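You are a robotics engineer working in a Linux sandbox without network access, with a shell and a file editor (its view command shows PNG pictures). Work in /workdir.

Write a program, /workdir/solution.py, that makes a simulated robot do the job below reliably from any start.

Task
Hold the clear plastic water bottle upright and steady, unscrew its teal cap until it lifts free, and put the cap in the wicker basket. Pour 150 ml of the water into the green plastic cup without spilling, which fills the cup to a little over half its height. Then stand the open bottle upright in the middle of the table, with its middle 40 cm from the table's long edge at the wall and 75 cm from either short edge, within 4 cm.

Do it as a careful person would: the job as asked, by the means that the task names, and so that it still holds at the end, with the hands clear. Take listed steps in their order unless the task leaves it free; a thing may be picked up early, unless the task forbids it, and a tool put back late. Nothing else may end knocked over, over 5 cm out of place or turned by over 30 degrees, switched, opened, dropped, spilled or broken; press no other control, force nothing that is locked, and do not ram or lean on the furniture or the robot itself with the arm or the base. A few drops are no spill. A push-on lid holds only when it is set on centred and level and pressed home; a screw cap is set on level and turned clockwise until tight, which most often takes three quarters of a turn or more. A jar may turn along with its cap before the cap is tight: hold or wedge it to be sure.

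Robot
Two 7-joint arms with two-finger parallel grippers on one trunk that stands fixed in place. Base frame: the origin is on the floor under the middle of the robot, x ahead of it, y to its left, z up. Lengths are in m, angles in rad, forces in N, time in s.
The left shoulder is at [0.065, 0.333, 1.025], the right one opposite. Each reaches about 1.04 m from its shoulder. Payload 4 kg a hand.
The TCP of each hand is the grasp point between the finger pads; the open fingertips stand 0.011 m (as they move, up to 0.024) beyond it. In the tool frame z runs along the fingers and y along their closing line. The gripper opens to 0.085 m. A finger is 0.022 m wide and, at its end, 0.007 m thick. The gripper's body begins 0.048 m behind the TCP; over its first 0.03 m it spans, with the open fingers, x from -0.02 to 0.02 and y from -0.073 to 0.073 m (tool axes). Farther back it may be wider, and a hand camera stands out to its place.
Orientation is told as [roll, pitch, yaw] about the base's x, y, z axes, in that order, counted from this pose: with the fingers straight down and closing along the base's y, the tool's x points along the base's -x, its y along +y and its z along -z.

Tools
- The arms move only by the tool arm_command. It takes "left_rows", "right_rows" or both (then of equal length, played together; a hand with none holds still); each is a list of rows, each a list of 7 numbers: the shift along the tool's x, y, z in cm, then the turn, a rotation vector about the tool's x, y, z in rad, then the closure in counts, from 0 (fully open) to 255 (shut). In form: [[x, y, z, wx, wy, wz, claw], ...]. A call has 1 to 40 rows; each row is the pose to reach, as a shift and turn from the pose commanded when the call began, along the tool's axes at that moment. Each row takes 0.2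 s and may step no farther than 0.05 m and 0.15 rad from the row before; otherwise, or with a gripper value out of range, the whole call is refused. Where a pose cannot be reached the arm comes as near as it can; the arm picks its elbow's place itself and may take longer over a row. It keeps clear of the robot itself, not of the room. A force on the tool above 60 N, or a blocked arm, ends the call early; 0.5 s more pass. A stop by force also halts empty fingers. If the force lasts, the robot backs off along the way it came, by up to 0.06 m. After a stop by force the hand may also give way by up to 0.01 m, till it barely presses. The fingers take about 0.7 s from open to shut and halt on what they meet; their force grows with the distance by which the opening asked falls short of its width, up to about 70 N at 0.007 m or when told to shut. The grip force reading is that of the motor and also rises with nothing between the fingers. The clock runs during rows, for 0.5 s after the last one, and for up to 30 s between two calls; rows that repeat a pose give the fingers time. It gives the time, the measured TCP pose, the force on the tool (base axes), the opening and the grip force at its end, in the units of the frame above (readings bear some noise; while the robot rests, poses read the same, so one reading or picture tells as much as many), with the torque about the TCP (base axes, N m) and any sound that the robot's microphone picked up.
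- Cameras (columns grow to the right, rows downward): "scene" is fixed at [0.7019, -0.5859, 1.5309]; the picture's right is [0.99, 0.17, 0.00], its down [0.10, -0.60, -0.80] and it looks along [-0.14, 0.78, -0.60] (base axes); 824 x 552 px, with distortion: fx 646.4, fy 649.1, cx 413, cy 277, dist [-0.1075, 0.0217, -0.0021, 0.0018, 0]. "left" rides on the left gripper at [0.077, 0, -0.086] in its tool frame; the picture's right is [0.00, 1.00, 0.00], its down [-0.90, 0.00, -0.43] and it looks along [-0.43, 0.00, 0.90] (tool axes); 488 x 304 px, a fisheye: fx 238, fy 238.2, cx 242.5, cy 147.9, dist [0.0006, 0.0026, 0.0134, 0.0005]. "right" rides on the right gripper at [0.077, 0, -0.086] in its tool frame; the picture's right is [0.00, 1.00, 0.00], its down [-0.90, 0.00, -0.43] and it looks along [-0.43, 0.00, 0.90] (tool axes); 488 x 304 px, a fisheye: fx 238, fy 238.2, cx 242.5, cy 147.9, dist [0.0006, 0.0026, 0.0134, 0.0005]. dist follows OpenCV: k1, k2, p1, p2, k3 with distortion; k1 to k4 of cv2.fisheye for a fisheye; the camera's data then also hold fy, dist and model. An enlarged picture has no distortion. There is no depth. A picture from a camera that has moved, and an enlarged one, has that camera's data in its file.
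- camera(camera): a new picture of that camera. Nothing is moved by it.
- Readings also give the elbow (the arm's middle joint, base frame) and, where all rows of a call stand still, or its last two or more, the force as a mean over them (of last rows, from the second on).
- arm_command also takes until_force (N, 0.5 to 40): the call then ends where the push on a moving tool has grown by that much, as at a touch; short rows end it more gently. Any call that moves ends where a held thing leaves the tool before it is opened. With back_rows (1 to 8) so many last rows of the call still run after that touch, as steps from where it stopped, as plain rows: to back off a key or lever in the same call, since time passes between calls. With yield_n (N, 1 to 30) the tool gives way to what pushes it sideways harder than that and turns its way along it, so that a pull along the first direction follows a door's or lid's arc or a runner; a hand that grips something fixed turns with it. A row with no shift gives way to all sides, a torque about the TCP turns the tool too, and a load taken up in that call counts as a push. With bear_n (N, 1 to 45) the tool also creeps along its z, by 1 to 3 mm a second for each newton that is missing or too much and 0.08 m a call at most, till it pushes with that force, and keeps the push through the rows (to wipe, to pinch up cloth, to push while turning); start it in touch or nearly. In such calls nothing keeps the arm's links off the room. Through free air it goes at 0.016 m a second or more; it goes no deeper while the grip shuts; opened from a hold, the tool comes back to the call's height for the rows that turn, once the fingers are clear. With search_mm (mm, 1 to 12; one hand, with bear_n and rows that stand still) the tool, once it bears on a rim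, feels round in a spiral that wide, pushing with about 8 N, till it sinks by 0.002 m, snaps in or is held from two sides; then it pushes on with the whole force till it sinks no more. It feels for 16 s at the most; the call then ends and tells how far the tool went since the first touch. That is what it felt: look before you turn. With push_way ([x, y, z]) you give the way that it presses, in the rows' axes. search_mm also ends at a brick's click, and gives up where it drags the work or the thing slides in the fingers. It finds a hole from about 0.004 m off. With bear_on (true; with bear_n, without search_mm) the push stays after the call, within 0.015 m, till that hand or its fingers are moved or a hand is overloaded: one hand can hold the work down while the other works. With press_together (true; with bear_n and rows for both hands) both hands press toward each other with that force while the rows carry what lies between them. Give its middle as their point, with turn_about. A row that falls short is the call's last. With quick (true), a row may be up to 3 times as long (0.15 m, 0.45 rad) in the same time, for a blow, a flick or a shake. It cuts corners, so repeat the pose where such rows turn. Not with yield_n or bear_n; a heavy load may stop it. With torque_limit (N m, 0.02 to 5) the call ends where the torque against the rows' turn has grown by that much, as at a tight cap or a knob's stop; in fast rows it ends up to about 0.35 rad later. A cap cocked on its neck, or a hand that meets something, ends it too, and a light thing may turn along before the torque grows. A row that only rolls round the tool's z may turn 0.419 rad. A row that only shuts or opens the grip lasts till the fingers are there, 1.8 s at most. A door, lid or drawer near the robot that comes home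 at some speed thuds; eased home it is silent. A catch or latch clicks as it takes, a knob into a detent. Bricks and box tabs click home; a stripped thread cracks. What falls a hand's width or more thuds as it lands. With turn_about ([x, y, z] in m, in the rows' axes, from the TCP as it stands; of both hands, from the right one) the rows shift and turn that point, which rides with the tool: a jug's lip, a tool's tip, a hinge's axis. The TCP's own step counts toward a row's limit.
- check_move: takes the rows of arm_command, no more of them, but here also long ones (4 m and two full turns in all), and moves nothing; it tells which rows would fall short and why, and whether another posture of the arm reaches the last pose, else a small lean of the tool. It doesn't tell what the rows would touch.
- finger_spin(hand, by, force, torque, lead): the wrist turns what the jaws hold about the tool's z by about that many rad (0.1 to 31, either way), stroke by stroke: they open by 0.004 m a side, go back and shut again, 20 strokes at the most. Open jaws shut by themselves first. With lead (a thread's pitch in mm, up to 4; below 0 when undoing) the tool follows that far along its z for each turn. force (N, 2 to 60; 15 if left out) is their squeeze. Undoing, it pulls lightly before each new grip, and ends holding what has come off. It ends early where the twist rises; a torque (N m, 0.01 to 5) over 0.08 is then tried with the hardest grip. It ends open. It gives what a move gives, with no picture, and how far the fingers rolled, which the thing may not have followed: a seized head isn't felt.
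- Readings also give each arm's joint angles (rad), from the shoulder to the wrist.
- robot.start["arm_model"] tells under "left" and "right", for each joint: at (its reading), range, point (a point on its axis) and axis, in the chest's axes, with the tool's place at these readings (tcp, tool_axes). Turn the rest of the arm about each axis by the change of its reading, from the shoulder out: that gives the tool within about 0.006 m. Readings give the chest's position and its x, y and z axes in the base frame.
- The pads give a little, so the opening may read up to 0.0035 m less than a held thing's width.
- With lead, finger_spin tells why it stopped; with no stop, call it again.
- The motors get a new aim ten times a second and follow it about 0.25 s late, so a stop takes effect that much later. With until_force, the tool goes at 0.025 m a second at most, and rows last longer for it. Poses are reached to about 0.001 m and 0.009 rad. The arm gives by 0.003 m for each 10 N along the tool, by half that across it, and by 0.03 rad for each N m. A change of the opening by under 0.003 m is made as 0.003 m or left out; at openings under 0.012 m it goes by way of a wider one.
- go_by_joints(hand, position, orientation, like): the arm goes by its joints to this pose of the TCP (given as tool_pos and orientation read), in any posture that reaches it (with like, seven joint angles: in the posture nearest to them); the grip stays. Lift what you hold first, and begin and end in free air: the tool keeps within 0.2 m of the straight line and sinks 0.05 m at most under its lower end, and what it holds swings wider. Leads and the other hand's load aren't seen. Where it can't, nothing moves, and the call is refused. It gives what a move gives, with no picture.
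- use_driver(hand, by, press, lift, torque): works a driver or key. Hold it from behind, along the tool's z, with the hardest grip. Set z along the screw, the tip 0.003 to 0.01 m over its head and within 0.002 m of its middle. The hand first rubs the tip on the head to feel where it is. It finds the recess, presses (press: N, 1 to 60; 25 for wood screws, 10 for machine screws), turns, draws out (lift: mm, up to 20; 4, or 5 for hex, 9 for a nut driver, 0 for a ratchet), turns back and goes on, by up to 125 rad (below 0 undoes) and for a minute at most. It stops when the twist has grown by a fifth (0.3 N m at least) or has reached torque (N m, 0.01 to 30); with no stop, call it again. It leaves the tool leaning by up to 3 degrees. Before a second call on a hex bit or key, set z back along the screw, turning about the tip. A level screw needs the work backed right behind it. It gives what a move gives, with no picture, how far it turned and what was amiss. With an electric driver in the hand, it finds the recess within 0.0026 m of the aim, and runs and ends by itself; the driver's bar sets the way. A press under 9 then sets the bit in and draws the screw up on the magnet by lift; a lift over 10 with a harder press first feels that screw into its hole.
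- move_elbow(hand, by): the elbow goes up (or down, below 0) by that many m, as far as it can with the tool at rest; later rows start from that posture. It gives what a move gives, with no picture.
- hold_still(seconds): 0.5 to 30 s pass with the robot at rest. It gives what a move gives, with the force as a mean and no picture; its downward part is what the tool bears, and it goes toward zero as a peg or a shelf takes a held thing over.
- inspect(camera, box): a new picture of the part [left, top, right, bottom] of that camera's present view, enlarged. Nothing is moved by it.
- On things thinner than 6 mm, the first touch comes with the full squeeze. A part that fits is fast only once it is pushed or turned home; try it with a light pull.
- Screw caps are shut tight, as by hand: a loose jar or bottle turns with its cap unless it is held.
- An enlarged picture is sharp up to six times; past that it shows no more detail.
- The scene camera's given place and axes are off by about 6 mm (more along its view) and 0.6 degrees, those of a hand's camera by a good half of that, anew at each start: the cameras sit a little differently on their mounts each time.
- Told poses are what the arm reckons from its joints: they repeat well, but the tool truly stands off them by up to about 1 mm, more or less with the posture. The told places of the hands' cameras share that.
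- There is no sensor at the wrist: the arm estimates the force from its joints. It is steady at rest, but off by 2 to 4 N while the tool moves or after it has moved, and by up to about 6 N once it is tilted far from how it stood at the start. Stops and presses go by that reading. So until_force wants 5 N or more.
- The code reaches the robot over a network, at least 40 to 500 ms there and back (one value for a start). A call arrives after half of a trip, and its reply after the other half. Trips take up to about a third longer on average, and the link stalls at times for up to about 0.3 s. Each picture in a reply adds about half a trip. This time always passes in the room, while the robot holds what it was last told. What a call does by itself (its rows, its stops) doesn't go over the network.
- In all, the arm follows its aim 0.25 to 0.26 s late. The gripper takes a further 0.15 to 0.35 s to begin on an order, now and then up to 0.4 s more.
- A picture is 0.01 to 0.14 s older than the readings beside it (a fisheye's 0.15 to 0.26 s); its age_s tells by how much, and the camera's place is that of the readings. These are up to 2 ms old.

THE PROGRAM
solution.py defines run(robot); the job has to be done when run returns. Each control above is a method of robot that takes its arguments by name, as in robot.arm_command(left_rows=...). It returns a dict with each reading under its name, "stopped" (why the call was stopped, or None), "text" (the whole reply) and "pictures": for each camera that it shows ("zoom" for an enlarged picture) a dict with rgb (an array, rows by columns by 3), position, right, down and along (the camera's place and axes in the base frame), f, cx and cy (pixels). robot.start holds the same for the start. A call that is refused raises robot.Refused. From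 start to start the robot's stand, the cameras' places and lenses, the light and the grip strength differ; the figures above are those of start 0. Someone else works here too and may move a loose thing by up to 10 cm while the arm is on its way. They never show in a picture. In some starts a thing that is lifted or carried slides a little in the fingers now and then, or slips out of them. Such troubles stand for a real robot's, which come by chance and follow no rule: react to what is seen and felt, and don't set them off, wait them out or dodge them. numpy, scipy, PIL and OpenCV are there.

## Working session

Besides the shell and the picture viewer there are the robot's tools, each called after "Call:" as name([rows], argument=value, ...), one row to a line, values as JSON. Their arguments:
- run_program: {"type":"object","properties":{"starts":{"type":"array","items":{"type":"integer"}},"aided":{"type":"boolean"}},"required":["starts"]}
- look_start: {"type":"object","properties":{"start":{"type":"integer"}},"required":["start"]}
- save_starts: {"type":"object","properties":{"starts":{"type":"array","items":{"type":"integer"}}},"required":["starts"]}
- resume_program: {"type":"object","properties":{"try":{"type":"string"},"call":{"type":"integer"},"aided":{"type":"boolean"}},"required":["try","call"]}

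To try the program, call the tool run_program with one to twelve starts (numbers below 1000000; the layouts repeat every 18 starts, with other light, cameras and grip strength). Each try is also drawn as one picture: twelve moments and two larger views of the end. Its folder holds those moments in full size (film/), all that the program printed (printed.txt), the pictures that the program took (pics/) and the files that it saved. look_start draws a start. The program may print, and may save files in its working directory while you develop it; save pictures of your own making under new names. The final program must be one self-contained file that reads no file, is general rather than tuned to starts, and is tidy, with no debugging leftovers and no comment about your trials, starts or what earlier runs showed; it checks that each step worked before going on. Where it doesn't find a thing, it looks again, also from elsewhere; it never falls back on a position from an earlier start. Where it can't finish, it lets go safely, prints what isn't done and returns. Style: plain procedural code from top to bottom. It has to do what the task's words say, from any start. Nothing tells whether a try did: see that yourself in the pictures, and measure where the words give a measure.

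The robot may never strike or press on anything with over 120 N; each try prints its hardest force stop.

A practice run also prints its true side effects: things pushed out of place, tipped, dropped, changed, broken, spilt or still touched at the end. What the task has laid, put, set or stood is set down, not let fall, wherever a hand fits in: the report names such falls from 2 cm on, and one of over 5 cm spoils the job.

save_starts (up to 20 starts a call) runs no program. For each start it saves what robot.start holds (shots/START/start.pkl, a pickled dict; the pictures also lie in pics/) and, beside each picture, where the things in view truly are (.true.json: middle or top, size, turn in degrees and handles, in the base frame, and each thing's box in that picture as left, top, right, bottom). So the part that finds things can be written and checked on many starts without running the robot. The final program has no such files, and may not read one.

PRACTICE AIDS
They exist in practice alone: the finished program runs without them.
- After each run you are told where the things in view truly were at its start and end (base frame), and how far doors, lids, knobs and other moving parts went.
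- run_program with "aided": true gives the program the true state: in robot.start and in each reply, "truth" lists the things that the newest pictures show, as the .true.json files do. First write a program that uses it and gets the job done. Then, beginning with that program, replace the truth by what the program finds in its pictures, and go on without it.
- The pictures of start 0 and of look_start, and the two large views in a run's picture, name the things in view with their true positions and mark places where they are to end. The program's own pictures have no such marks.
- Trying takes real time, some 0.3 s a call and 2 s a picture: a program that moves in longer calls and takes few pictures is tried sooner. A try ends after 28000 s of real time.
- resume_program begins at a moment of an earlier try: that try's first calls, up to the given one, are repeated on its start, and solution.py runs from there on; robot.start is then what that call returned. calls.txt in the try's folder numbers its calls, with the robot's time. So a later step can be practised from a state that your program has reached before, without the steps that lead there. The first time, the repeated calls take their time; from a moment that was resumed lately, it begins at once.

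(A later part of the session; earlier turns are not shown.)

View /tmp/m0.png

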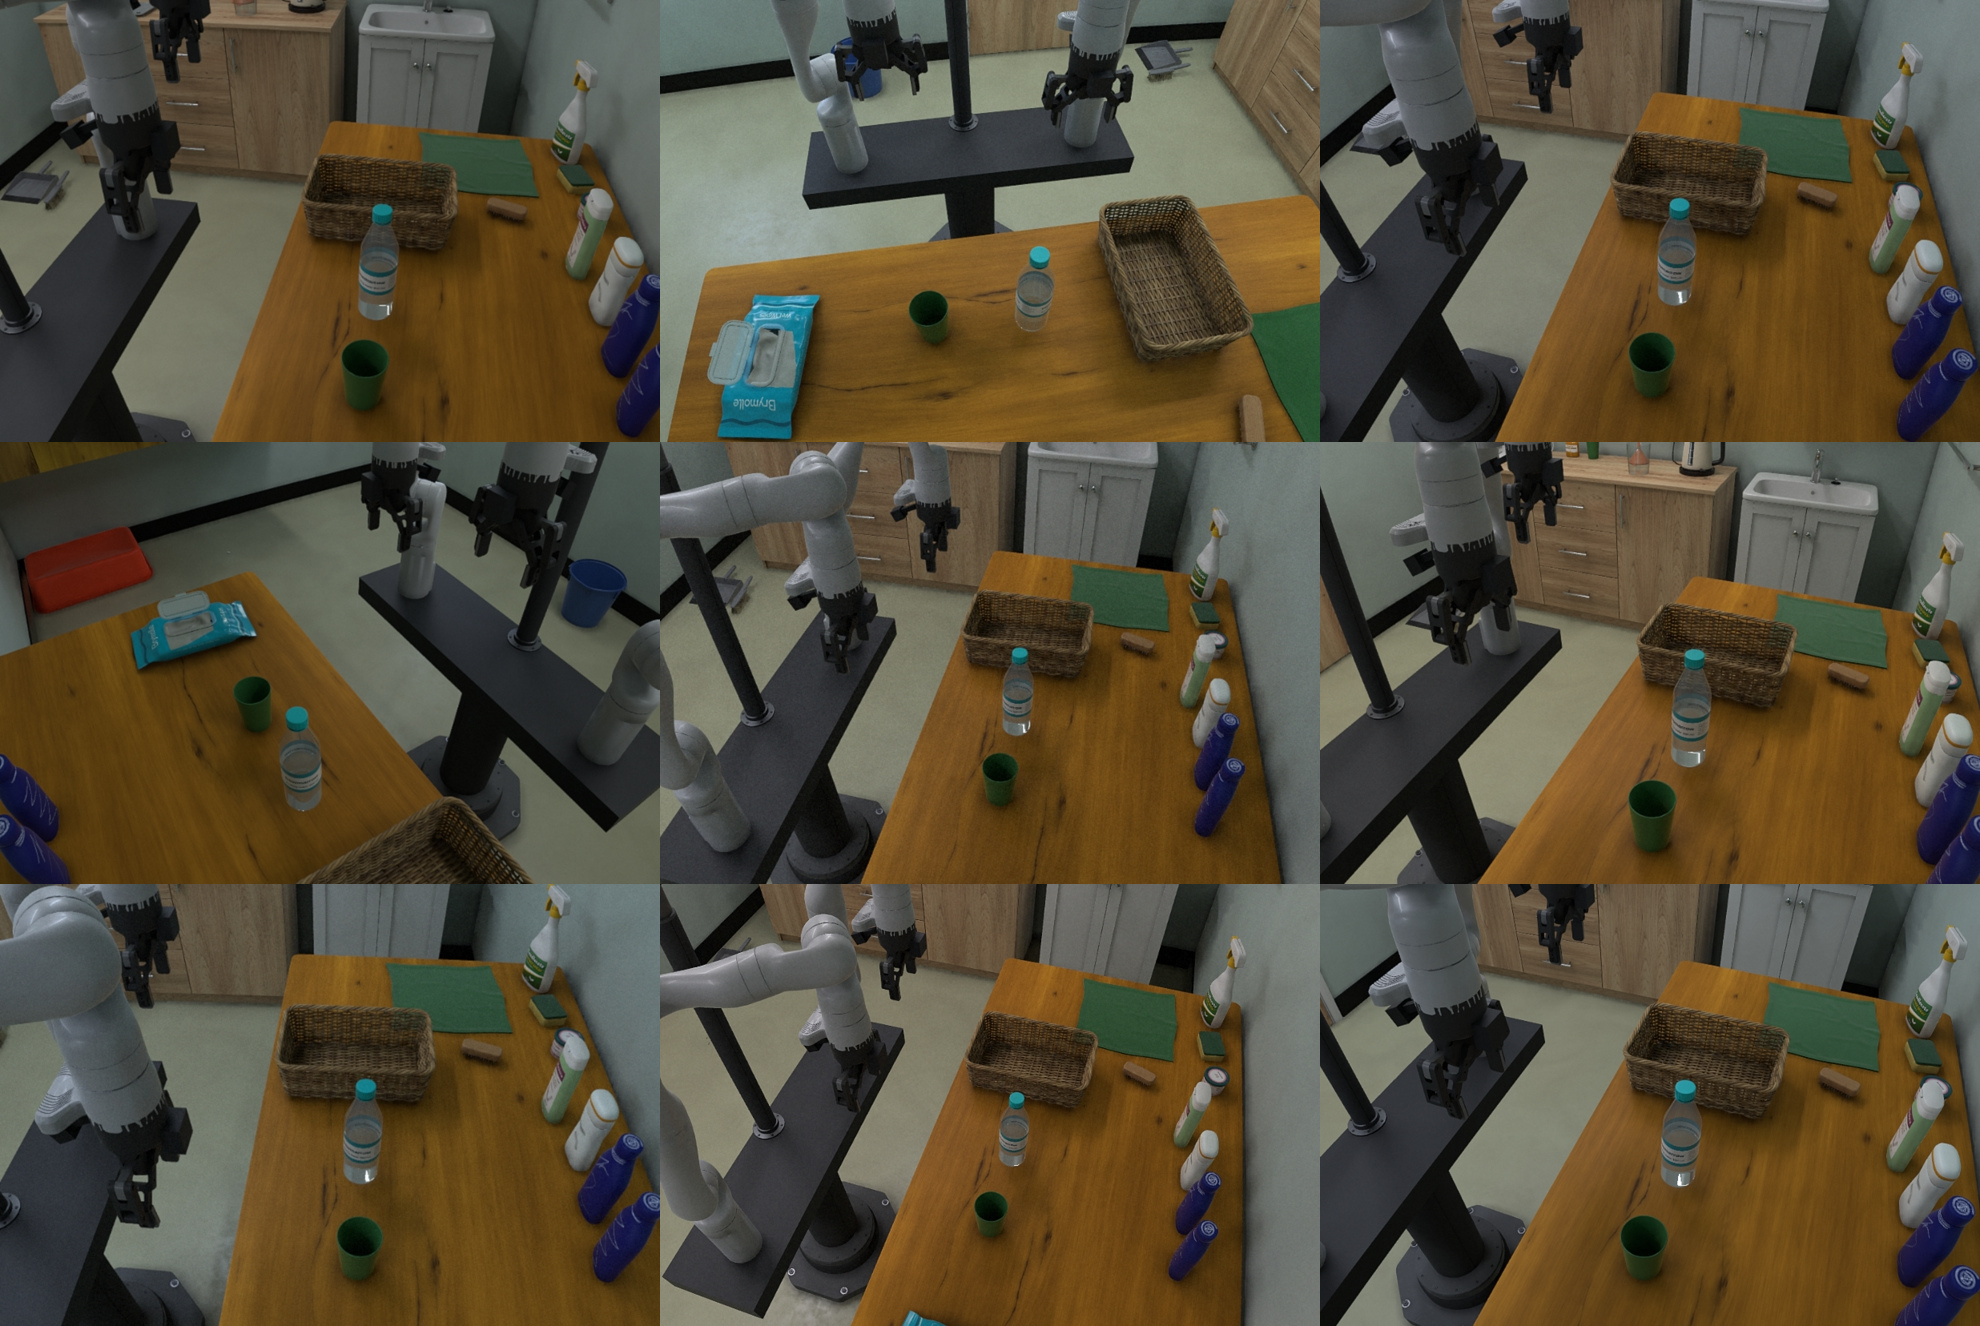

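View /tmp/m1.png

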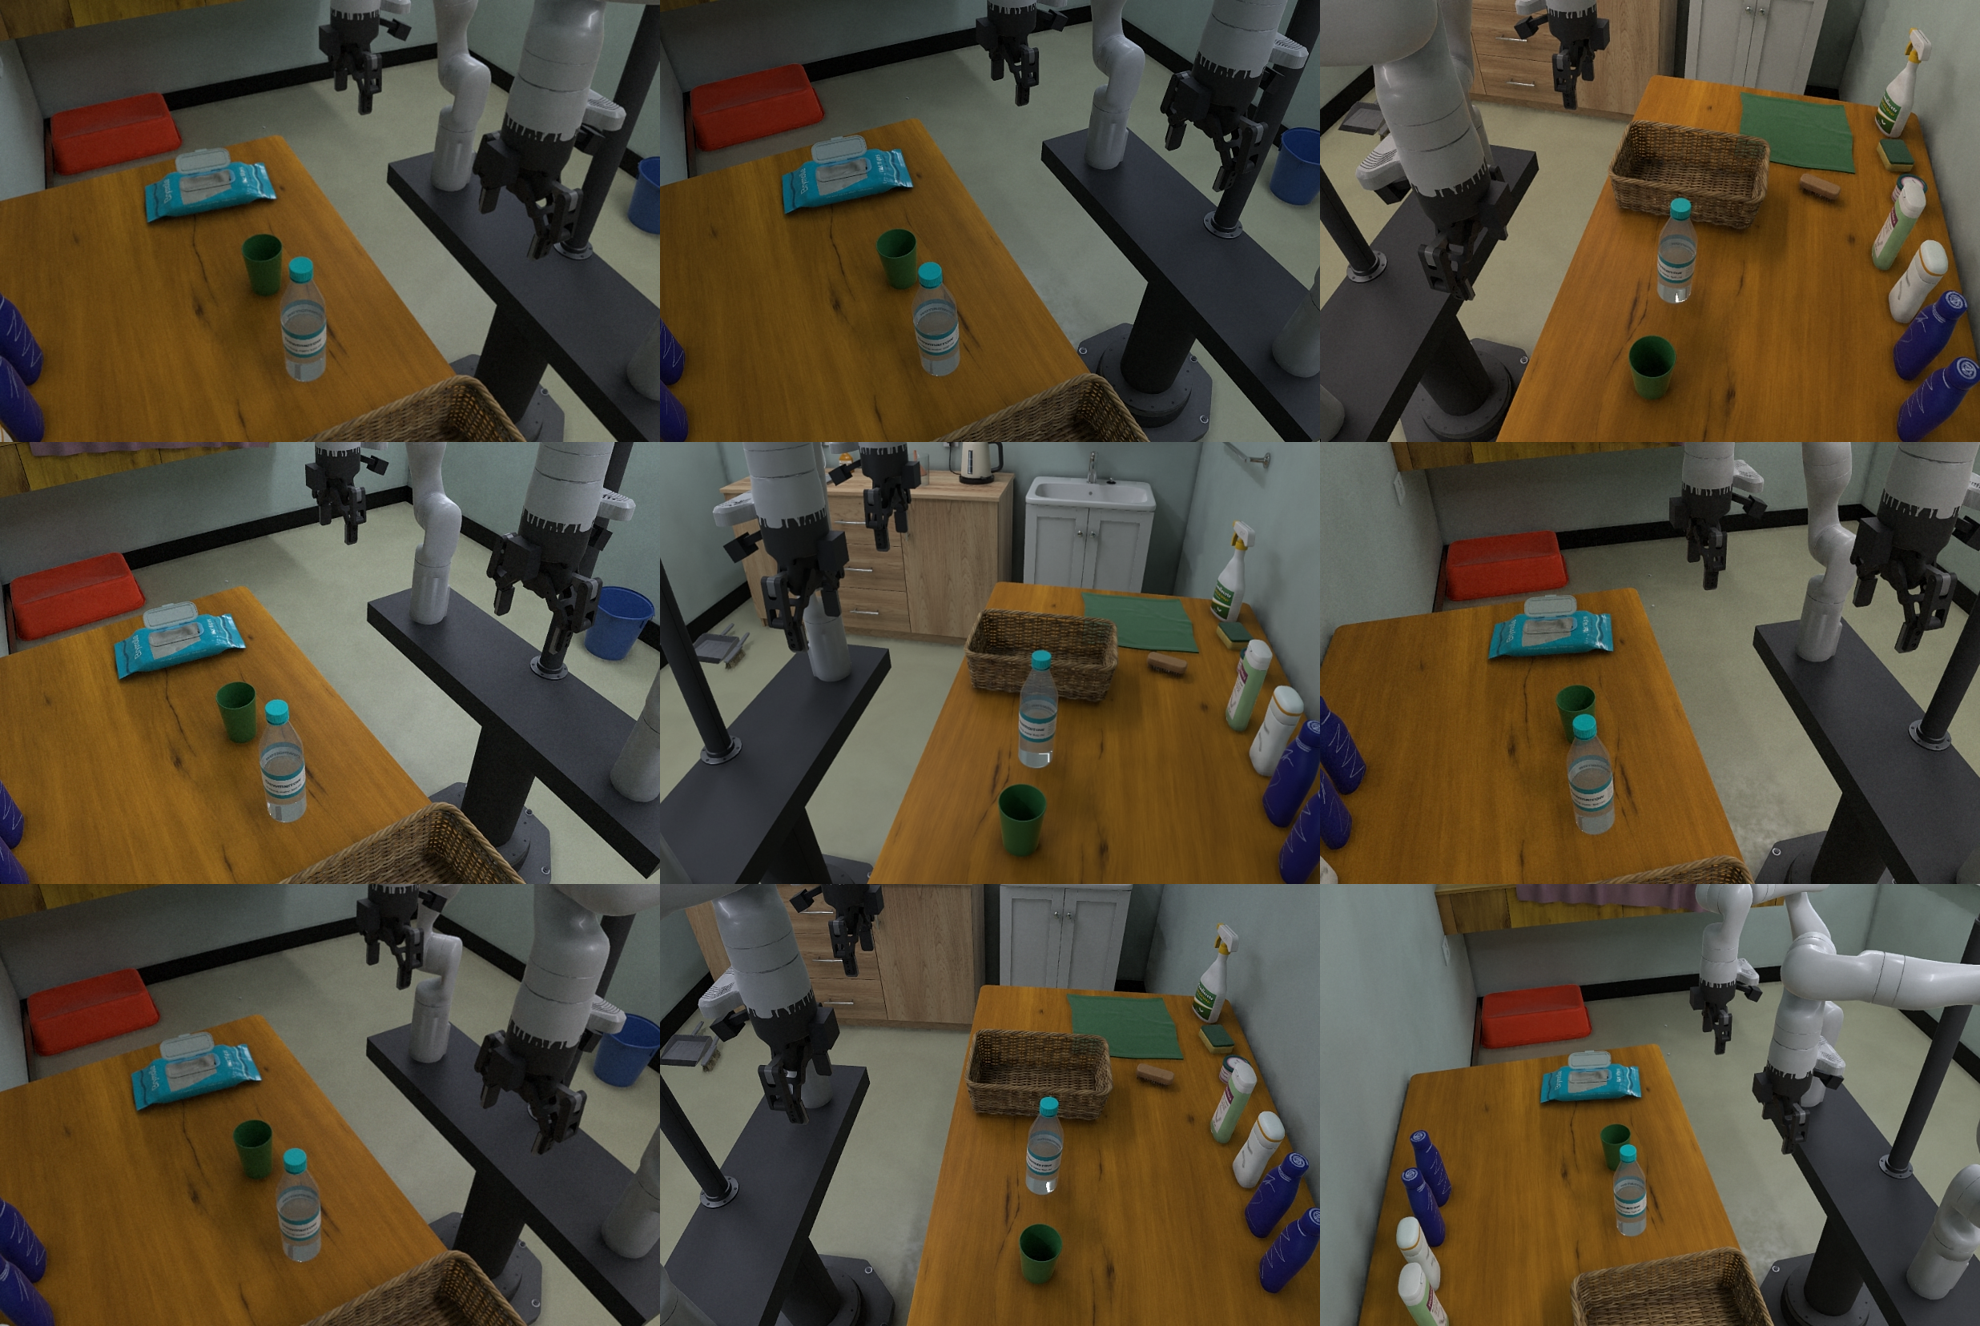

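```bash
cd /workdir; cat > solution.py <<'EOF'
import json
def run(robot):
    print(json.dumps(robot.start.get('truth'), indent=0)[:3000])
    t = robot.start['truth']
    r = robot.inspect(camera='scene', box=[400, 240, 560, 410])
    print(r['text']); print({k:(v if k!='rgb' else v.shape) for k,v in r['pictures']['zoom'].items()}); print(r['pictures'].keys())
    r = robot.inspect(camera='scene', box=[400, 410, 520, 530])
    r = robot.inspect(camera='left', box=[160, 180, 270, 295])
    print({k:(v if k!='rgb' else v.shape) for k,v in r['pictures']['zoom'].items()})
    r = robot.arm_command(left_rows=[[0,0,-1,0,0,0,0]])
    print(r['text']); print(r.keys(), r['pictures'].keys())
    r = robot.hold_still(seconds=1)
    print(r['text']); print(r.keys(), r['pictures'].keys())
    r = robot.check_move(right_rows=[[0,0,-1,0,0,0,0]])
    print(r['text']); print(r.keys())
    r = robot.camera(camera='left')
    print(r['text']); print(r.keys())
    print([a for a in dir(robot) if not a.startswith('_')])
EOF
```

```text
(no output)
```

Call:
run_program(starts=[0], aided=true)

```text
start 0: the program ran to its end; ended at 4 s after 7 calls; force stops 0; side effects: none; picture: runs/002_start0/film.png
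truly, at the start (base frame, m): water bottle middle [0.67, 0.12, 0.906], turned -90.0 degrees; plastic cup middle [0.67, -0.08, 0.84], turned -90.0 degrees; wooden table top [0.85, 0.15, 0.79], turned -90.0 degrees; bottle cap middle [0.67, 0.12, 1.018], turned -90.0 degrees
truly, at the end (base frame, m): water bottle middle [0.67, 0.12, 0.906], turned -90.0 degrees; plastic cup middle [0.67, -0.08, 0.84], turned -90.0 degrees; wooden table top [0.85, 0.15, 0.79], turned -90.0 degrees; bottle cap middle [0.67, 0.12, 1.018], turned -90.0 degrees
h: 0.0851
left_gripper_force: 0.1
left_joint angles: [1.016, -0.042, 0.522, 1.295, 0.021, 1.881, 2.655]
left_elbow: [0.0579, 0.3451, 1.4451]
right_tool_pos: [0.3694, -0.0719, 1.1339]
right_orientation: [0.0, 0.0, 0.0]
right_ft_force: [0.0, 0.2, 0.2]
right_moment: [-0.04, 0.0, 0.0]
right_gripper_width: 0.0851
right_gripper_force: 0.0
right_joint angles: [0.663, 0.213, -0.037, 1.335, 0.009, 1.593, 2.44]
right_elbow: [0.1329, -0.28, 1.4361]
left joints allow a turn about the tool's z of: [0.349, -5.585]
chest position: [0.0001, 0.0, 1.0247]
chest axes: [[1.0, 0.0, 0.0], [0.0, 1.0, 0.0], [0.0, 0.0, 1.0]]
dict_keys(['stopped', 'text', 'time_s', 'left_tool_pos', 'left_orientation', 'left_ft_force', 'left_moment', 'left_gripper_width', 'left_gripper_force', 'left_joint angles', 'left_elbow', 'right_tool_pos', 'right_orientation', 'right_ft_force', 'right_moment', 'right_gripper_width', 'right_gripper_force', 'right_joint angles', 'right_elbow', "left joints allow a turn about the tool's z of", 'chest position', 'chest axes', 'truth', 'pictures']) dict_keys([])
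time_s: 3.5
left_tool_pos: [0.3189, 0.1992, 1.2326]
left_orientation: [0.0, 0.0, 0.0]
left_ft_force: [-0.2, -0.6, 0.3]
left_mean force: [-0.32, -0.49, 0.54]
left_moment: [0.14, -0.23, -0.2]
left_gripper_width: 0.0851
left_gripper_force: 0.0
left_joint angles: [1.016, -0.042, 0.522, 1.295, 0.021, 1.883, 2.655]
left_elbow: [0.0579, 0.3451, 1.4451]
right_tool_pos: [0.3693, -0.0719, 1.1339]
right_orientation: [0.0, 0.0, 0.0]
right_ft_force: [0.0, 0.2, 0.2]
right_mean force: [-0.03, 0.17, 0.24]
right_moment: [-0.04, -0.01, 0.0]
right_gripper_width: 0.0851
right_gripper_force: 0.0
right_joint angles: [0.663, 0.213, -0.037, 1.335, 0.009, 1.593, 2.442]
right_elbow: [0.1329, -0.28, 1.4361]
chest position: [0.0001, 0.0, 1.0247]
chest axes: [[1.0, 0.0, 0.0], [0.0, 1.0, 0.0], [0.0, 0.0, 1.0]]
dict_keys(['stopped', 'text', 'time_s', 'left_tool_pos', 'left_orientation', 'left_ft_force', 'left_mean force', 'left_moment', 'left_gripper_width', 'left_gripper_force', 'left_joint angles', 'left_elbow', 'right_tool_pos', 'right_orientation', 'right_ft_force', 'right_mean force', 'right_moment', 'right_gripper_width', 'right_gripper_force', 'right_joint angles', 'right_elbow', 'chest position', 'chest axes', 'truth', 'pictures']) dict_keys([])
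every row is in reach
dict_keys(['stopped', 'text', 'every row is in reach', 'truth', 'pictures'])
taken
dict_keys(['stopped', 'text', 'taken', 'truth', 'pictures'])
['Refused', 'start']
```

```bash
cd /workdir; ls -R runs/002_start0; head -c 4500 runs/002_start0/printed.txt | tr '\n' ' '; cat runs/002_start0/calls.txt
```

```text
runs/002_start0:
calls.txt
film
film.png
pics
printed.txt
solution.py

runs/002_start0/film:
00_0s.png
01_0s.png
02_0s.png
03_0s.png
04_0s.png
05_0s.png
06_4s.png
07_4s.png
08_4s.png
09_4s.png
10_4s.png
11_4s.png

runs/002_start0/pics:
000_left.json
000_left.png
000_right.json
000_right.png
000_scene.json
000_scene.png
001_zoom.json
001_zoom.png
002_zoom.json
002_zoom.png
003_zoom.json
003_zoom.png
007_left.json
007_left.png
[ { "name": "water bottle", "centre": [ 0.67, 0.12, 0.906 ], "size": [ 0.068, 0.068, 0.233 ], "yaw": -90.0, "tilt": 0, "foot_top_z": [ 0.79, 1.023 ] }, { "name": "plastic cup", "centre": [ 0.67, -0.08, 0.84 ], "size": [ 0.074, 0.072, 0.1 ], "yaw": -90.0, "tilt": 0, "foot_top_z": [ 0.79, 0.89 ] }, { "name": "wooden table", "top": [ 0.85, 0.15, 0.79 ], "size": [ 1.46, 0.76 ], "yaw": -90.0 }, { "name": "bottle cap", "centre": [ 0.67, 0.12, 1.018 ], "size": [ 0.033, 0.033, 0.016 ], "yaw": -90.0, "tilt": 0, "foot_top_z": [ 1.01, 1.026 ] } ] 3.21 times; it has an f, cx and cy of its own {'position': array([ 0.7019, -0.5859,  1.5309]), 'right': array([0.9852, 0.1714, 0.    ]), 'down': array([ 0.1037, -0.5957, -0.7965]), 'along': array([-0.1365,  0.7847, -0.6046]), 'f': 2077.5, 'cx': 194.6, 'cy': 118.7, 'age_s': 0.024, 'rgb': (549, 824, 3)} dict_keys(['zoom']) {'position': array([0.2417, 0.1988, 1.3089]), 'right': array([ 1.3e-03,  1.0e+00, -9.0e-04]), 'down': array([ 9.023e-01, -8.000e-04,  4.311e-01]), 'along': array([ 0.4312,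 -0.0014, -0.9023]), 'f': 803.4, 'cx': 357.9, 'cy': -109.6, 'age_s': 0.219, 'rgb': (488, 488, 3)} time_s: 1.8 left_tool_pos: [0.3191, 0.1992, 1.2324] left_orientation: [0.0, 0.0, 0.0] left_ft_force: [-0.5, -0.5, 0.8] left_moment: [0.17, -0.24, -0.22] left_gripper_width: 0.0851 left_gripper_force: 0.1 left_joint angles: [1.016, -0.042, 0.522, 1.295, 0.021, 1.881, 2.655] left_elbow: [0.0579, 0.3451, 1.4451] right_tool_pos: [0.3694, -0.0719, 1.1339] right_orientation: [0.0, 0.0, 0.0] right_ft_force: [0.0, 0.2, 0.2] right_moment: [-0.04, 0.0, 0.0] right_gripper_width: 0.0851 right_gripper_force: 0.0 right_joint angles: [0.663, 0.213, -0.037, 1.335, 0.009, 1.593, 2.44] right_elbow: [0.1329, -0.28, 1.4361] left joints allow a turn about the tool's z of: [0.349, -5.585] chest position: [0.0001, 0.0, 1.0247] chest axes: [[1.0, 0.0, 0.0], [0.0, 1.0, 0.0], [0.0, 0.0, 1.0]] dict_keys(['stopped', 'text', 'time_s', 'left_tool_pos', 'left_orientation', 'left_ft_force', 'left_moment', 'left_gripper_width', 'left_gripper_force', 'left_joint angles', 'left_elbow', 'right_tool_pos', 'right_orientation', 'right_ft_force', 'right_moment', 'right_gripper_width', 'right_gripper_force', 'right_joint angles', 'right_elbow', "left joints allow a turn about the tool's z of", 'chest position', 'chest axes', 'truth', 'pictures']) dict_keys([]) time_s: 3.5 left_tool_pos: [0.3189, 0.1992, 1.2326] left_orientation: [0.0, 0.0, 0.0] left_ft_force: [-0.2, -0.6, 0.3] left_mean force: [-0.32, -0.49, 0.54] left_moment: [0.14, -0.23, -0.2] left_gripper_width: 0.0851 left_gripper_force: 0.0 left_joint angles: [1.016, -0.042, 0.522, 1.295, 0.021, 1.883, 2.655] left_elbow: [0.0579, 0.3451, 1.4451] right_tool_pos: [0.3693, -0.0719, 1.1339] right_orientation: [0.0, 0.0, 0.0] right_ft_force: [0.0, 0.2, 0.2] right_mean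 force: [-0.03, 0.17, 0.24] right_moment: [-0.04, -0.01, 0.0] right_gripper_width: 0.0851 right_gripper_force: 0.0 right_joint angles: [0.663, 0.213, -0.037, 1.335, 0.009, 1.593, 2.442] right_elbow: [0.1329, -0.28, 1.4361] chest position: [0.0001, 0.0, 1.0247] chest axes: [[1.0, 0.0, 0.0], [0.0, 1.0, 0.0], [0.0, 0.0, 1.0]] dict_keys(['stopped', 'text', 'time_s', 'left_tool_pos', 'left_orientation', 'left_ft_force', 'left_mean force', 'left_moment', 'left_gripper_width', 'left_gripper_force', 'left_joint angles', 'left_elbow', 'right_tool_pos', 'right_orientation', 'right_ft_force', 'right_mean force', 'right_moment', 'right_gripper_width', 'right_gripper_force', 'right_joint angles', 'right_elbow', 'chest position', 'chest axes', 'truth', 'pictures']) dict_keys([]) every row is in reach dict_keys(['stopped', 'text', 'every row is in reach', 'truth', 'pictures']) taken dict_keys(['stopped', 'text', 'taken', 'truth', 'pictures']) ['Refused', 'start'] 1 0.1 s inspect
2 0.5 s inspect
3 0.8 s inspect
4 1.8 s arm_command
5 3.5 s hold_still
6 3.7 s check_move
7 3.9 s camera
```

View /workdir/runs/002_start0/pics/001_zoom.png

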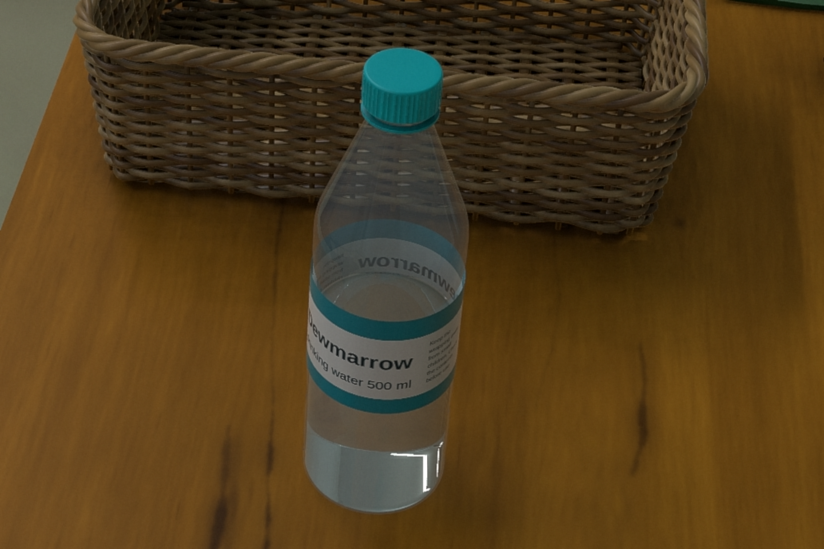

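View /workdir/runs/002_start0/pics/003_zoom.png

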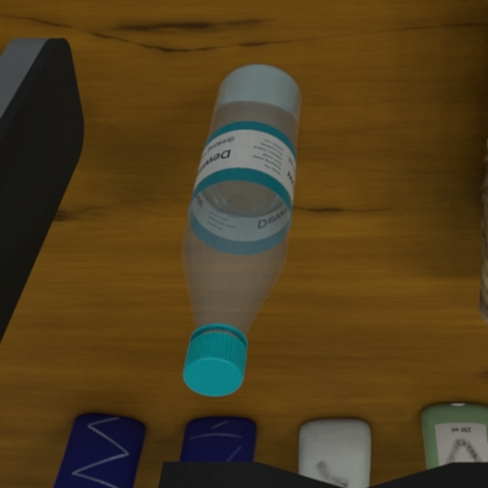

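View /workdir/runs/002_start0/film.png

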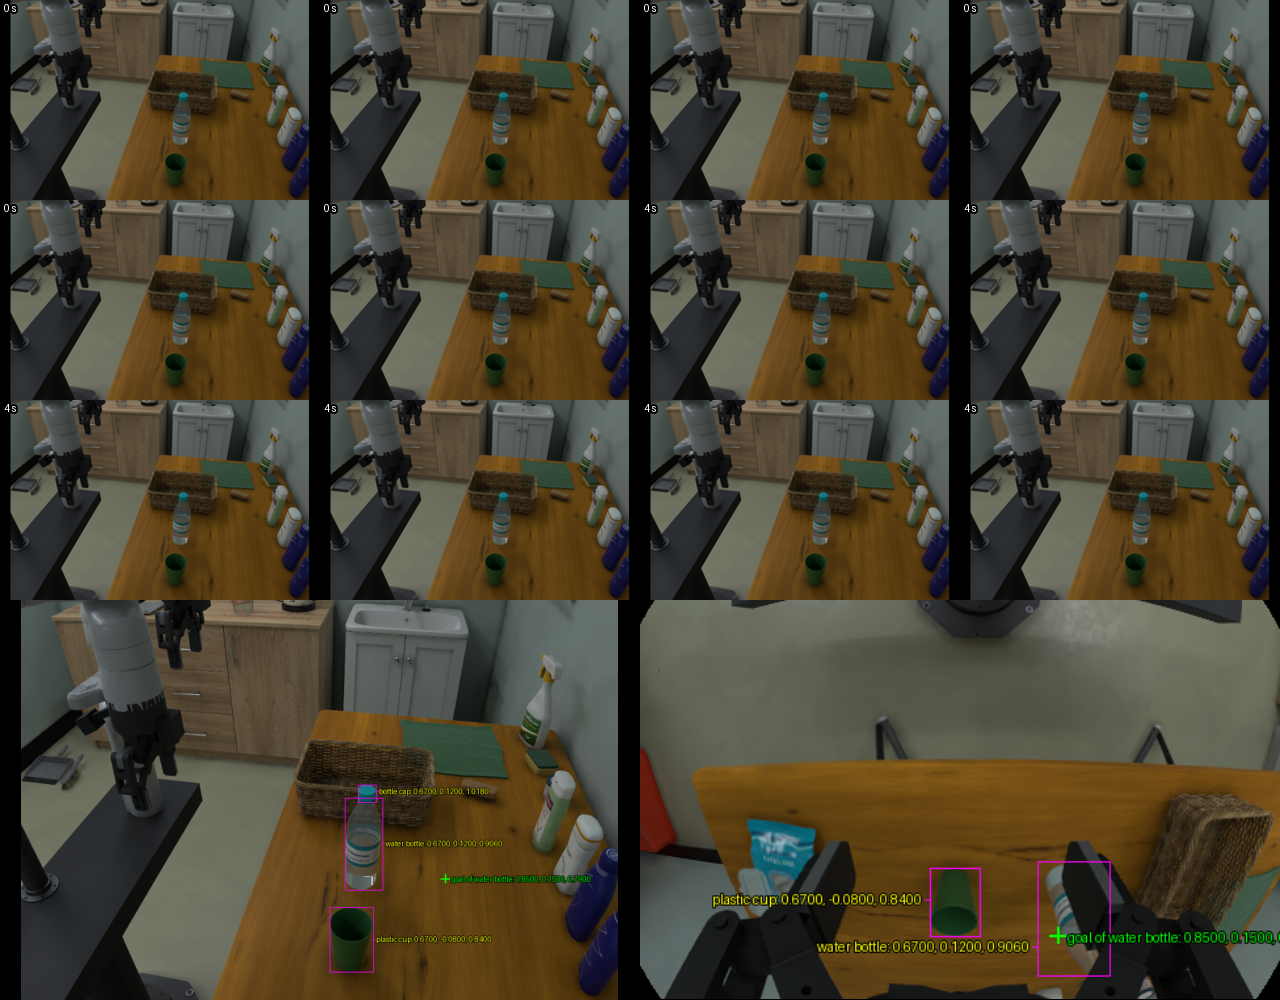

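```bash
mkdir -p /workdir/dev; cd /workdir/dev; cat > kin.py <<'EOF'
import pickle, numpy as np
from scipy.spatial.transform import Rotation as Rot
from scipy.optimize import least_squares
S=pickle.load(open('/workdir/shots/0/start.pkl','rb'))
M=S['arm_model']; CH=np.array(S['chest position'])
R0=np.diag([-1.,1,-1])
def fk(hand,q):
    m=M[hand]; R=np.eye(3); t=np.zeros(3); pts=[]
    for a,p,d in zip(m['axis'],m['point'],np.array(q)-m['at']):
        a=np.array(a)/np.linalg.norm(a); p=np.array(p)
        pts.append(R@p+t+CH)
        r=Rot.from_rotvec(a*d).as_matrix()
        t=R@(p-r@p)+t; R=R@r
    return R@m['tcp']+t+CH, R@np.array(m['tool_axes']).T, np.array(pts)
def ik(hand,p,R,q0,w=0.002):
    rg=np.array(M[hand]['range'])
    def f(q):
        a,b,_=fk(hand,q)
        return np.r_[a-p,0.3*Rot.from_matrix(b@R.T).as_rotvec(),w*(q-q0)]
    s=least_squares(f,np.clip(q0,rg[:,0]+.03,rg[:,1]-.03),bounds=(rg[:,0]+.02,rg[:,1]-.02))
    return s.x,np.linalg.norm(s.fun[:6])
def frame(z,x):
    z=np.array(z,float);z/=np.linalg.norm(z);x=np.array(x,float);x-=z*(x@z);x/=np.linalg.norm(x)
    return np.c_[x,np.cross(z,x),z]
def path(hand,q,p1,R1,n=20):
    p0,Ra,_=fk(hand,q); rv=Rot.from_matrix(R1@Ra.T).as_rotvec(); worst=0
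    for s in np.linspace(0,1,n+1)[1:]:
        q,e=ik(hand,p0+s*(np.array(p1)-p0),Rot.from_rotvec(rv*s).as_matrix()@Ra,q); worst=max(worst,e)
    return q,worst
EOF
python3 -c "
from kin import *
np.set_printoptions(precision=3,suppress=True,linewidth=150)
for yaw in (0,20,37):
  q=np.array(M['right']['at'])
  d=np.array([np.cos(np.radians(yaw)),np.sin(np.radians(yaw)),0])
  b=np.array([.67,.12,.89])
  q,e=path('right',q,[.42,-.1,1.13],frame([0,0,-1],[-np.sin(0),-1,0])); print(q,e)
  q,e=path('right',q,[.42,-.1,1.13],frame([0,0,-1],d)); print(q,e)
  q,e=path('right',q,b-d*.15,frame(d,[0,0,1])); print('pre',q,e,fk('right',q)[2][3])
  q,e=path('right',q,b,frame(d,[0,0,1])); print('grasp',q,e,fk('right',q)[2][3])
  qg=q
  side=np.cross(d,[0,0,1])
  q,e=path('right',q,np.array([.67,-.08,.93])-side*.13,frame(d,side)); print('pour R',q,e,fk('right',q)[2][3])
  q,e=path('right',qg,np.array([.67,-.08,.93])+side*.13,frame(d,-side)); print('pour L',q,e,fk('right',q)[2][3])
  q,e=path('right',qg,[.85,.15,.89],frame([1,.55,0],[0,0,1])); print('goal',q,e,fk('right',q)[2][3])
  print()
q=np.array(M['left']['at'])
for p in ([.67,.12,1.1],[.67,.12,1.018],[.67,.07,1.06],[.72,0.02,1.02],[.77,0.07,1.02],[.65,.4,1.0],[.65,.4,.81]):
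  q,e=path('left',q,p,R0); print(p,q,e,fk('left',q)[2][3])
"

```

```text
[-0.115  0.972 -2.074  1.422  1.019  2.022  3.034] 0.04300518433535056
[ 0.249  1.081 -2.555  2.309  0.81   2.022  3.034] 0.29461497660384234
pre [ 1.994  1.996  1.68   1.722  2.293 -0.365  2.036] 0.05826431028414724 [-0.085  0.022  0.845]
grasp [ 1.62   1.952  1.728  1.466  2.277 -0.232  2.048] 6.994729598051045e-07 [0.053 0.058 0.862]
pour R [1.577 1.53  1.25  1.719 1.972 0.35  1.185] 1.654406806661622e-05 [0.067 0.091 1.036]
pour L [1.286 1.988 1.599 2.26  3.034 0.953 2.794] 9.235872751428505e-06 [0.179 0.033 0.848]
goal [1.05  1.679 1.347 1.124 2.787 0.634 1.998] 5.648696998514354e-06 [0.277 0.027 0.973]

[-0.115  0.972 -2.074  1.422  1.019  2.022  3.034] 0.04300518433535056
[ 0.513  1.021 -2.818  2.511  0.388  2.022  3.034] 0.3239003140522401
pre [1.099 1.136 0.099 2.132 2.436 1.607 2.992] 0.0953662326330382 [0.238 0.008 1.201]
grasp [1.029 1.18  0.315 1.721 2.567 1.199 3.034] 1.042832973887234e-06 [0.266 0.001 1.183]
pour R [ 0.628  1.041 -0.193  2.038  2.77   1.567  1.751] 1.930764883480157e-06 [ 0.357 -0.122  1.238]
pour L [0.925 1.858 1.528 2.132 2.878 1.546 3.026] 1.8312078362126269e-06 [ 0.311 -0.016  0.899]
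goal [0.731 1.345 0.364 1.106 2.958 0.824 2.91 ] 1.4716273486649864e-06 [ 0.37  -0.06   1.117]

[-0.115  0.972 -2.074  1.422  1.019  2.022  3.034] 0.04300518433535056
[ 1.563  1.223 -3.034  2.287 -0.635  2.022  1.958] 0.32351086014406927
pre [-0.292  2.179 -1.496  2.236 -2.71   1.252 -1.245] 0.11008075721478204 [ 0.391 -0.441  0.79 ]
grasp [-0.089  2.053 -1.653  1.76  -2.786  0.976 -1.378] 6.868294653282835e-07 [ 0.433 -0.376  0.835]
pour R [-0.283  2.179 -1.725  2.184 -2.904  1.151 -2.649] 2.31241146332282e-06 [ 0.391 -0.44   0.789]
pour L [-0.759  1.538 -1.175  1.818 -2.367  0.566 -0.792] 2.5813541246586507e-06 [ 0.359 -0.626  1.044]
goal [ 0.141  1.935 -1.796  1.072 -2.733  0.666 -1.551] 1.7398919101183114e-06 [ 0.453 -0.287  0.881]

[0.67, 0.12, 1.1] [ 0.332  0.979  0.049  0.111 -0.046  2.022  2.815] 0.012755668043521025 [0.392 0.221 1.259]
[0.67, 0.12, 1.018] [ 0.34   0.917  0.044  0.503 -0.036  1.722  2.823] 1.466398532585933e-05 [0.377 0.224 1.28 ]
[0.67, 0.07, 1.06] [ 0.424  1.058  0.752  0.055 -0.733  2.022  2.759] 0.008999676325356969 [0.399 0.185 1.227]
[0.72, 0.02, 1.02] [ 0.488  1.161  2.174  0.055 -2.154  1.919  2.704] 0.03944414956572259 [0.41  0.162 1.188]
[0.77, 0.07, 1.02] [ 0.4    1.169  2.175  0.055 -2.156  1.868  2.792] 0.05705159670656518 [0.425 0.193 1.184]
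[0.65, 0.4, 1.0] [-0.354  0.799 -0.596  0.914  0.414  1.527  3.034] 0.035577709738600964 [0.338 0.44  1.321]
[0.65, 0.4, 0.81] [-0.374  0.968 -0.536  1.225  0.498  1.077  2.939] 1.5498768959791374e-06 [0.379 0.462 1.266]
```

```bash
cd /workdir/dev; python3 -c "
from kin import *
np.set_printoptions(precision=2,suppress=True,linewidth=150)
for yaw in (0,20,37):
  print('yaw',yaw)
  d=np.array([np.cos(np.radians(yaw)),np.sin(np.radians(yaw)),0])
  b=np.array([.67,.12,.89])
  for q0 in ([.5,1,0,2,0,-1.3,0],[.3,1,-.5,2,-.5,-1.3,-1],[.5,1,0,2,0,-1.3,-1.5]):
    q,e=ik('right',b-d*.12,frame(d,[0,0,1]),np.array(q0)); print('pre',q,round(e,4),fk('right',q)[2][3])
  q,e=path('right',q,b,frame(d,[0,0,1])); print('grasp',q,round(e,4),fk('right',q)[2][3])
  qg=q
  side=np.cross(d,[0,0,1])
  q,e=path('right',qg,[.58,.12,.89],frame(d,[0,0,1])); print('uncap',q,round(e,4),fk('right',q)[2][3])
  q,e=path('right',q,np.array([.67,-.08,.93])-side*.13,frame(d,side)); print('pour R',q,round(e,4),fk('right',q)[2][3])
  q,e=path('right',qg,np.array([.67,-.08,.93])+side*.13,frame(d,-side)); print('pour L',q,round(e,4),fk('right',q)[2][3])
  q,e=path('right',qg,[.85,.15,.89],frame([1,.55,0],[0,0,1])); print('goal',q,round(e,4),fk('right',q)[2][3])
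  print()
"

```

```text
yaw 0
pre [ 0.96  1.22 -0.36  1.65 -1.   -1.72  0.42] 0.0 [ 0.29 -0.01  1.17]
pre [ 0.98  1.21 -0.32  1.65 -1.03 -1.69  0.4 ] 0.0 [ 0.28 -0.01  1.18]
pre [ 1.1   1.18 -0.14  1.65 -1.13 -1.56  0.34] 0.0001 [0.24 0.01 1.19]
grasp [ 0.94  1.23 -0.07  1.44 -1.   -1.35  0.43] 0.0 [ 0.3  -0.01  1.17]
uncap [ 1.06  1.19 -0.12  1.61 -1.09 -1.51  0.36] 0.0 [0.26 0.01 1.18]
pour R [ 0.67  1.13 -0.37  1.68 -0.77 -1.56 -1.09] 0.0 [ 0.36 -0.1   1.21]
pour L [ 0.8   1.12  0.56  2.25 -0.46 -1.47  1.06] 0.0 [ 0.33 -0.06  1.21]
goal [ 0.58  1.33  0.04  1.1  -0.09 -0.85  0.03] 0.0 [ 0.4  -0.11  1.13]

yaw 20
pre [ 0.84  1.15 -0.17  2.05 -0.56 -1.7   0.11] 0.0 [ 0.32 -0.05  1.2 ]
pre [ 0.93  1.13 -0.06  2.05 -0.6  -1.64  0.02] 0.0 [ 0.29 -0.03  1.2 ]
pre [ 1.2   1.15  0.31  2.07 -0.7  -1.43 -0.25] 0.0 [0.2  0.03 1.19]
grasp [ 1.06  1.19  0.37  1.72 -0.59 -1.18 -0.15] 0.0 [0.26 0.01 1.18]
uncap [ 1.2   1.16  0.31  1.91 -0.72 -1.31 -0.16] 0.0 [0.2  0.03 1.19]
pour R [ 0.7   1.03 -0.1   2.04 -0.4  -1.54 -1.47] 0.0 [ 0.34 -0.1   1.24]
pour L [ 0.81  1.46  1.14  2.13 -0.1  -1.66  0.42] 0.0 [ 0.35 -0.03  1.06]
goal [ 0.75  1.35  0.41  1.11 -0.19 -0.82 -0.27] 0.0 [ 0.36 -0.05  1.11]

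yaw 37
pre [ 0.59  1.14 -0.03  2.17  0.04 -1.74  0.04] 0.0 [ 0.38 -0.12  1.2 ]
pre [ 0.74  1.15  0.16  2.18 -0.03 -1.74 -0.15] 0.0 [ 0.35 -0.07  1.2 ]
pre [ 1.04  1.23  0.54  2.19 -0.17 -1.7  -0.54] 0.0 [0.27 0.01 1.16]
grasp [ 1.01  1.23  0.57  1.8  -0.13 -1.33 -0.51] 0.0 [0.28 0.   1.16]
uncap [ 1.14  1.2   0.51  2.03 -0.26 -1.48 -0.47] 0.0 [0.23 0.03 1.17]
pour R [ 0.57  1.02  0.05  2.21  0.11 -1.67 -1.6 ] 0.0 [ 0.37 -0.14  1.24]
pour L [ 0.65  1.6   1.33  1.87 -0.04 -1.87  0.23] 0.0 [ 0.4  -0.08  1.  ]
goal [ 0.83  1.39  0.6   1.11 -0.24 -0.79 -0.43] 0.0 [ 0.34 -0.03  1.1 ]
```

```bash
cd /workdir/dev; cat > lib0.py <<'EOF'
import json, pickle
import numpy as np
import cv2
from scipy.spatial.transform import Rotation as Rot
np.set_printoptions(precision=4, suppress=True, linewidth=160)
DOWN = np.diag([-1.0, 1.0, -1.0])
UP = np.array([0, 0, 1.0])
G = {'last': None, 'claw': {'left': 0, 'right': 0}, 'n': 0}
def keep(r):
    G['last'] = r
    return r
def pose(hand):
    r = G['last']
    return np.array(r[hand + '_tool_pos']), Rot.from_euler('xyz', r[hand + '_orientation']).as_matrix() @ DOWN
def frame(z, x):
    z = np.array(z, float); z /= np.linalg.norm(z); x = np.array(x, float); x -= z * (x @ z); x /= np.linalg.norm(x)
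    return np.c_[x, np.cross(z, x), z]
def euler(R):
    import warnings
    with warnings.catch_warnings():
        warnings.simplefilter('ignore')
        return Rot.from_matrix(R @ DOWN.T).as_euler('xyz').tolist()
def follow(robot, hand, poses, claw=None, **kw):
    if claw is not None: G['claw'][hand] = claw
    for i in range(0, len(poses), 40):
        p0, R0 = pose(hand)
        rows = [[*(100 * R0.T @ (p - p0)), *Rot.from_matrix(R0.T @ R).as_rotvec(), G['claw'][hand]] for p, R in poses[i:i + 40]]
        r = keep(robot.arm_command(**{hand + '_rows': [[float(v) for v in row] for row in rows]}, **kw))
        if r['stopped']:
            print('STOPPED', r['stopped']); break
    return r
def move(robot, hand, p, R=None, step=0.03, turn=0.12, claw=None, **kw):
    p0, R0 = pose(hand)
    R = R0 if R is None else R
    p = np.array(p, float)
    rv = Rot.from_matrix(R @ R0.T).as_rotvec()
    n = int(max(1, np.ceil(np.linalg.norm(p - p0) / step), np.ceil(np.linalg.norm(rv) / turn)))
    return follow(robot, hand, [(p0 + (p - p0) * s, Rot.from_rotvec(rv * s).as_matrix() @ R0) for s in np.arange(1, n + 1) / n], claw, **kw)
def grip(robot, hand, claw):
    G['claw'][hand] = claw
    return keep(robot.arm_command(**{hand + '_rows': [[0, 0, 0, 0, 0, 0, claw]] * 2}))
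def show(tag, hand):
    r = G['last']
    print(tag, r['time_s'], hand, {k[len(hand) + 1:]: v for k, v in r.items() if k.startswith(hand + '_')})
def truth(r, name):
    for t in r['truth']:
        if t['name'] == name: return t
def cam_to(point, at, x):
    """tool pose with the camera at `at`, looking at `point`"""
    a = np.array(point, float) - at; a /= np.linalg.norm(a)
    C = frame(a, x)
    Rt = C @ Rot.from_rotvec([0, 0.4457, 0]).as_matrix()
    return np.array(at) - Rt @ [0.077, 0, -0.086], Rt
def project(c, P):
    d = np.atleast_2d(P) - c['position']
    v = np.c_[d @ c['right'], d @ c['down'], d @ c['along']]
    K = np.array([[c['f'], 0, c['cx']], [0, c.get('fy', c['f']), c['cy']], [0, 0, 1]])
    if c.get('model') == 'fisheye':
        return cv2.fisheye.projectPoints(v[None], np.zeros(3), np.zeros(3), K, np.array(c['dist'], float))[0][0]
    return cv2.projectPoints(v, np.zeros(3), np.zeros(3), K, np.array(c.get('dist', np.zeros(5)), float))[0][:, 0]
def zoom(robot, c, name, P, half):
    u, v = project(c, P)[0]
    h, w = c['rgb'].shape[:2]
    hx, hy = half, half * h / w
    return robot.inspect(camera=name, box=[int(max(0, u - hx)), int(max(0, v - hy)), int(min(w, u + hx)), int(min(h, v + hy))])['pictures']['zoom']
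EOF
cat > e1.py <<'EOF'
def run(robot):
    keep(robot.start)
    B = np.array(truth(robot.start, 'water bottle')['centre']); B[2] = 0.79
    yaw = np.radians(25); d = np.array([np.cos(yaw), np.sin(yaw), 0])
    Rg = frame(d, UP)
    move(robot, 'left', [0.36, 0.3, 1.2], DOWN); show('left away', 'left')
    pre = B - d * 0.16 + UP * 0.25
    r = keep(robot.go_by_joints(hand='right', position=pre.tolist(), orientation=euler(Rg), like=[0.7, 0.8, -0.1, 2.1, -0.4, -1.6, 0.1]))
    print(r['text']); print(pose('right'), Rg)
    robot.camera(camera='scene'); robot.camera(camera='right')
    move(robot, 'right', B - d * 0.13 + UP * 0.10, Rg); show('pre', 'right')
    c = robot.camera(camera='right')['pictures']['right']
    zoom(robot, c, 'right', B + UP * 0.12, 120)
    r = robot.camera(camera='scene')
    B = np.array(truth(r, 'water bottle')['centre']); B[2] = 0.79
    print(B)
    move(robot, 'right', B + UP * 0.10, Rg, step=0.015); show('at', 'right')
    robot.camera(camera='right')
    for c in (45, 55, 65, 75, 90):
        grip(robot, 'right', c); show(f'grip {c}', 'right')
    robot.camera(camera='right'); r = robot.camera(camera='scene'); print(r['truth'])
    keep(robot.hold_still(seconds=3)); show('on table', 'right')
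    move(robot, 'right', B + UP * 0.11, Rg, step=0.004); show('lift', 'right')
    for i in range(3):
        keep(robot.hold_still(seconds=3)); show('lifted', 'right')
    S = np.array([0.60, 0.12, 0.79])
    move(robot, 'right', S + UP * 0.11, Rg, step=0.015); show('moved', 'right')
    keep(robot.hold_still(seconds=3)); show('lifted', 'right')
    move(robot, 'right', S + UP * 0.10, Rg, step=0.004); show('down', 'right')
    keep(robot.hold_still(seconds=3)); show('down', 'right')
    r = robot.camera(camera='scene'); print(r['truth'])
    move(robot, 'left', S + UP * 0.30, DOWN); show('above', 'left')
    c = robot.camera(camera='left')['pictures']['left']
    zoom(robot, c, 'left', S + UP * 0.2, 80)
    move(robot, 'left', S + UP * 0.244, DOWN, step=0.01, claw=100); show('at cap', 'left')
    c = robot.camera(camera='left')['pictures']['left']
    r = keep(robot.finger_spin(hand='left', by=-12, force=40, torque=2.0, lead=-3))
    print(r['text'])
    c = robot.camera(camera='left')['pictures']['left']
    r = robot.camera(camera='scene'); print(r['truth'])
    zoom(robot, r['pictures']['scene'], 'scene', S + UP * 0.2, 100)
EOF
cat lib0.py e1.py > ../solution.py
```

```text
(no output)
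```

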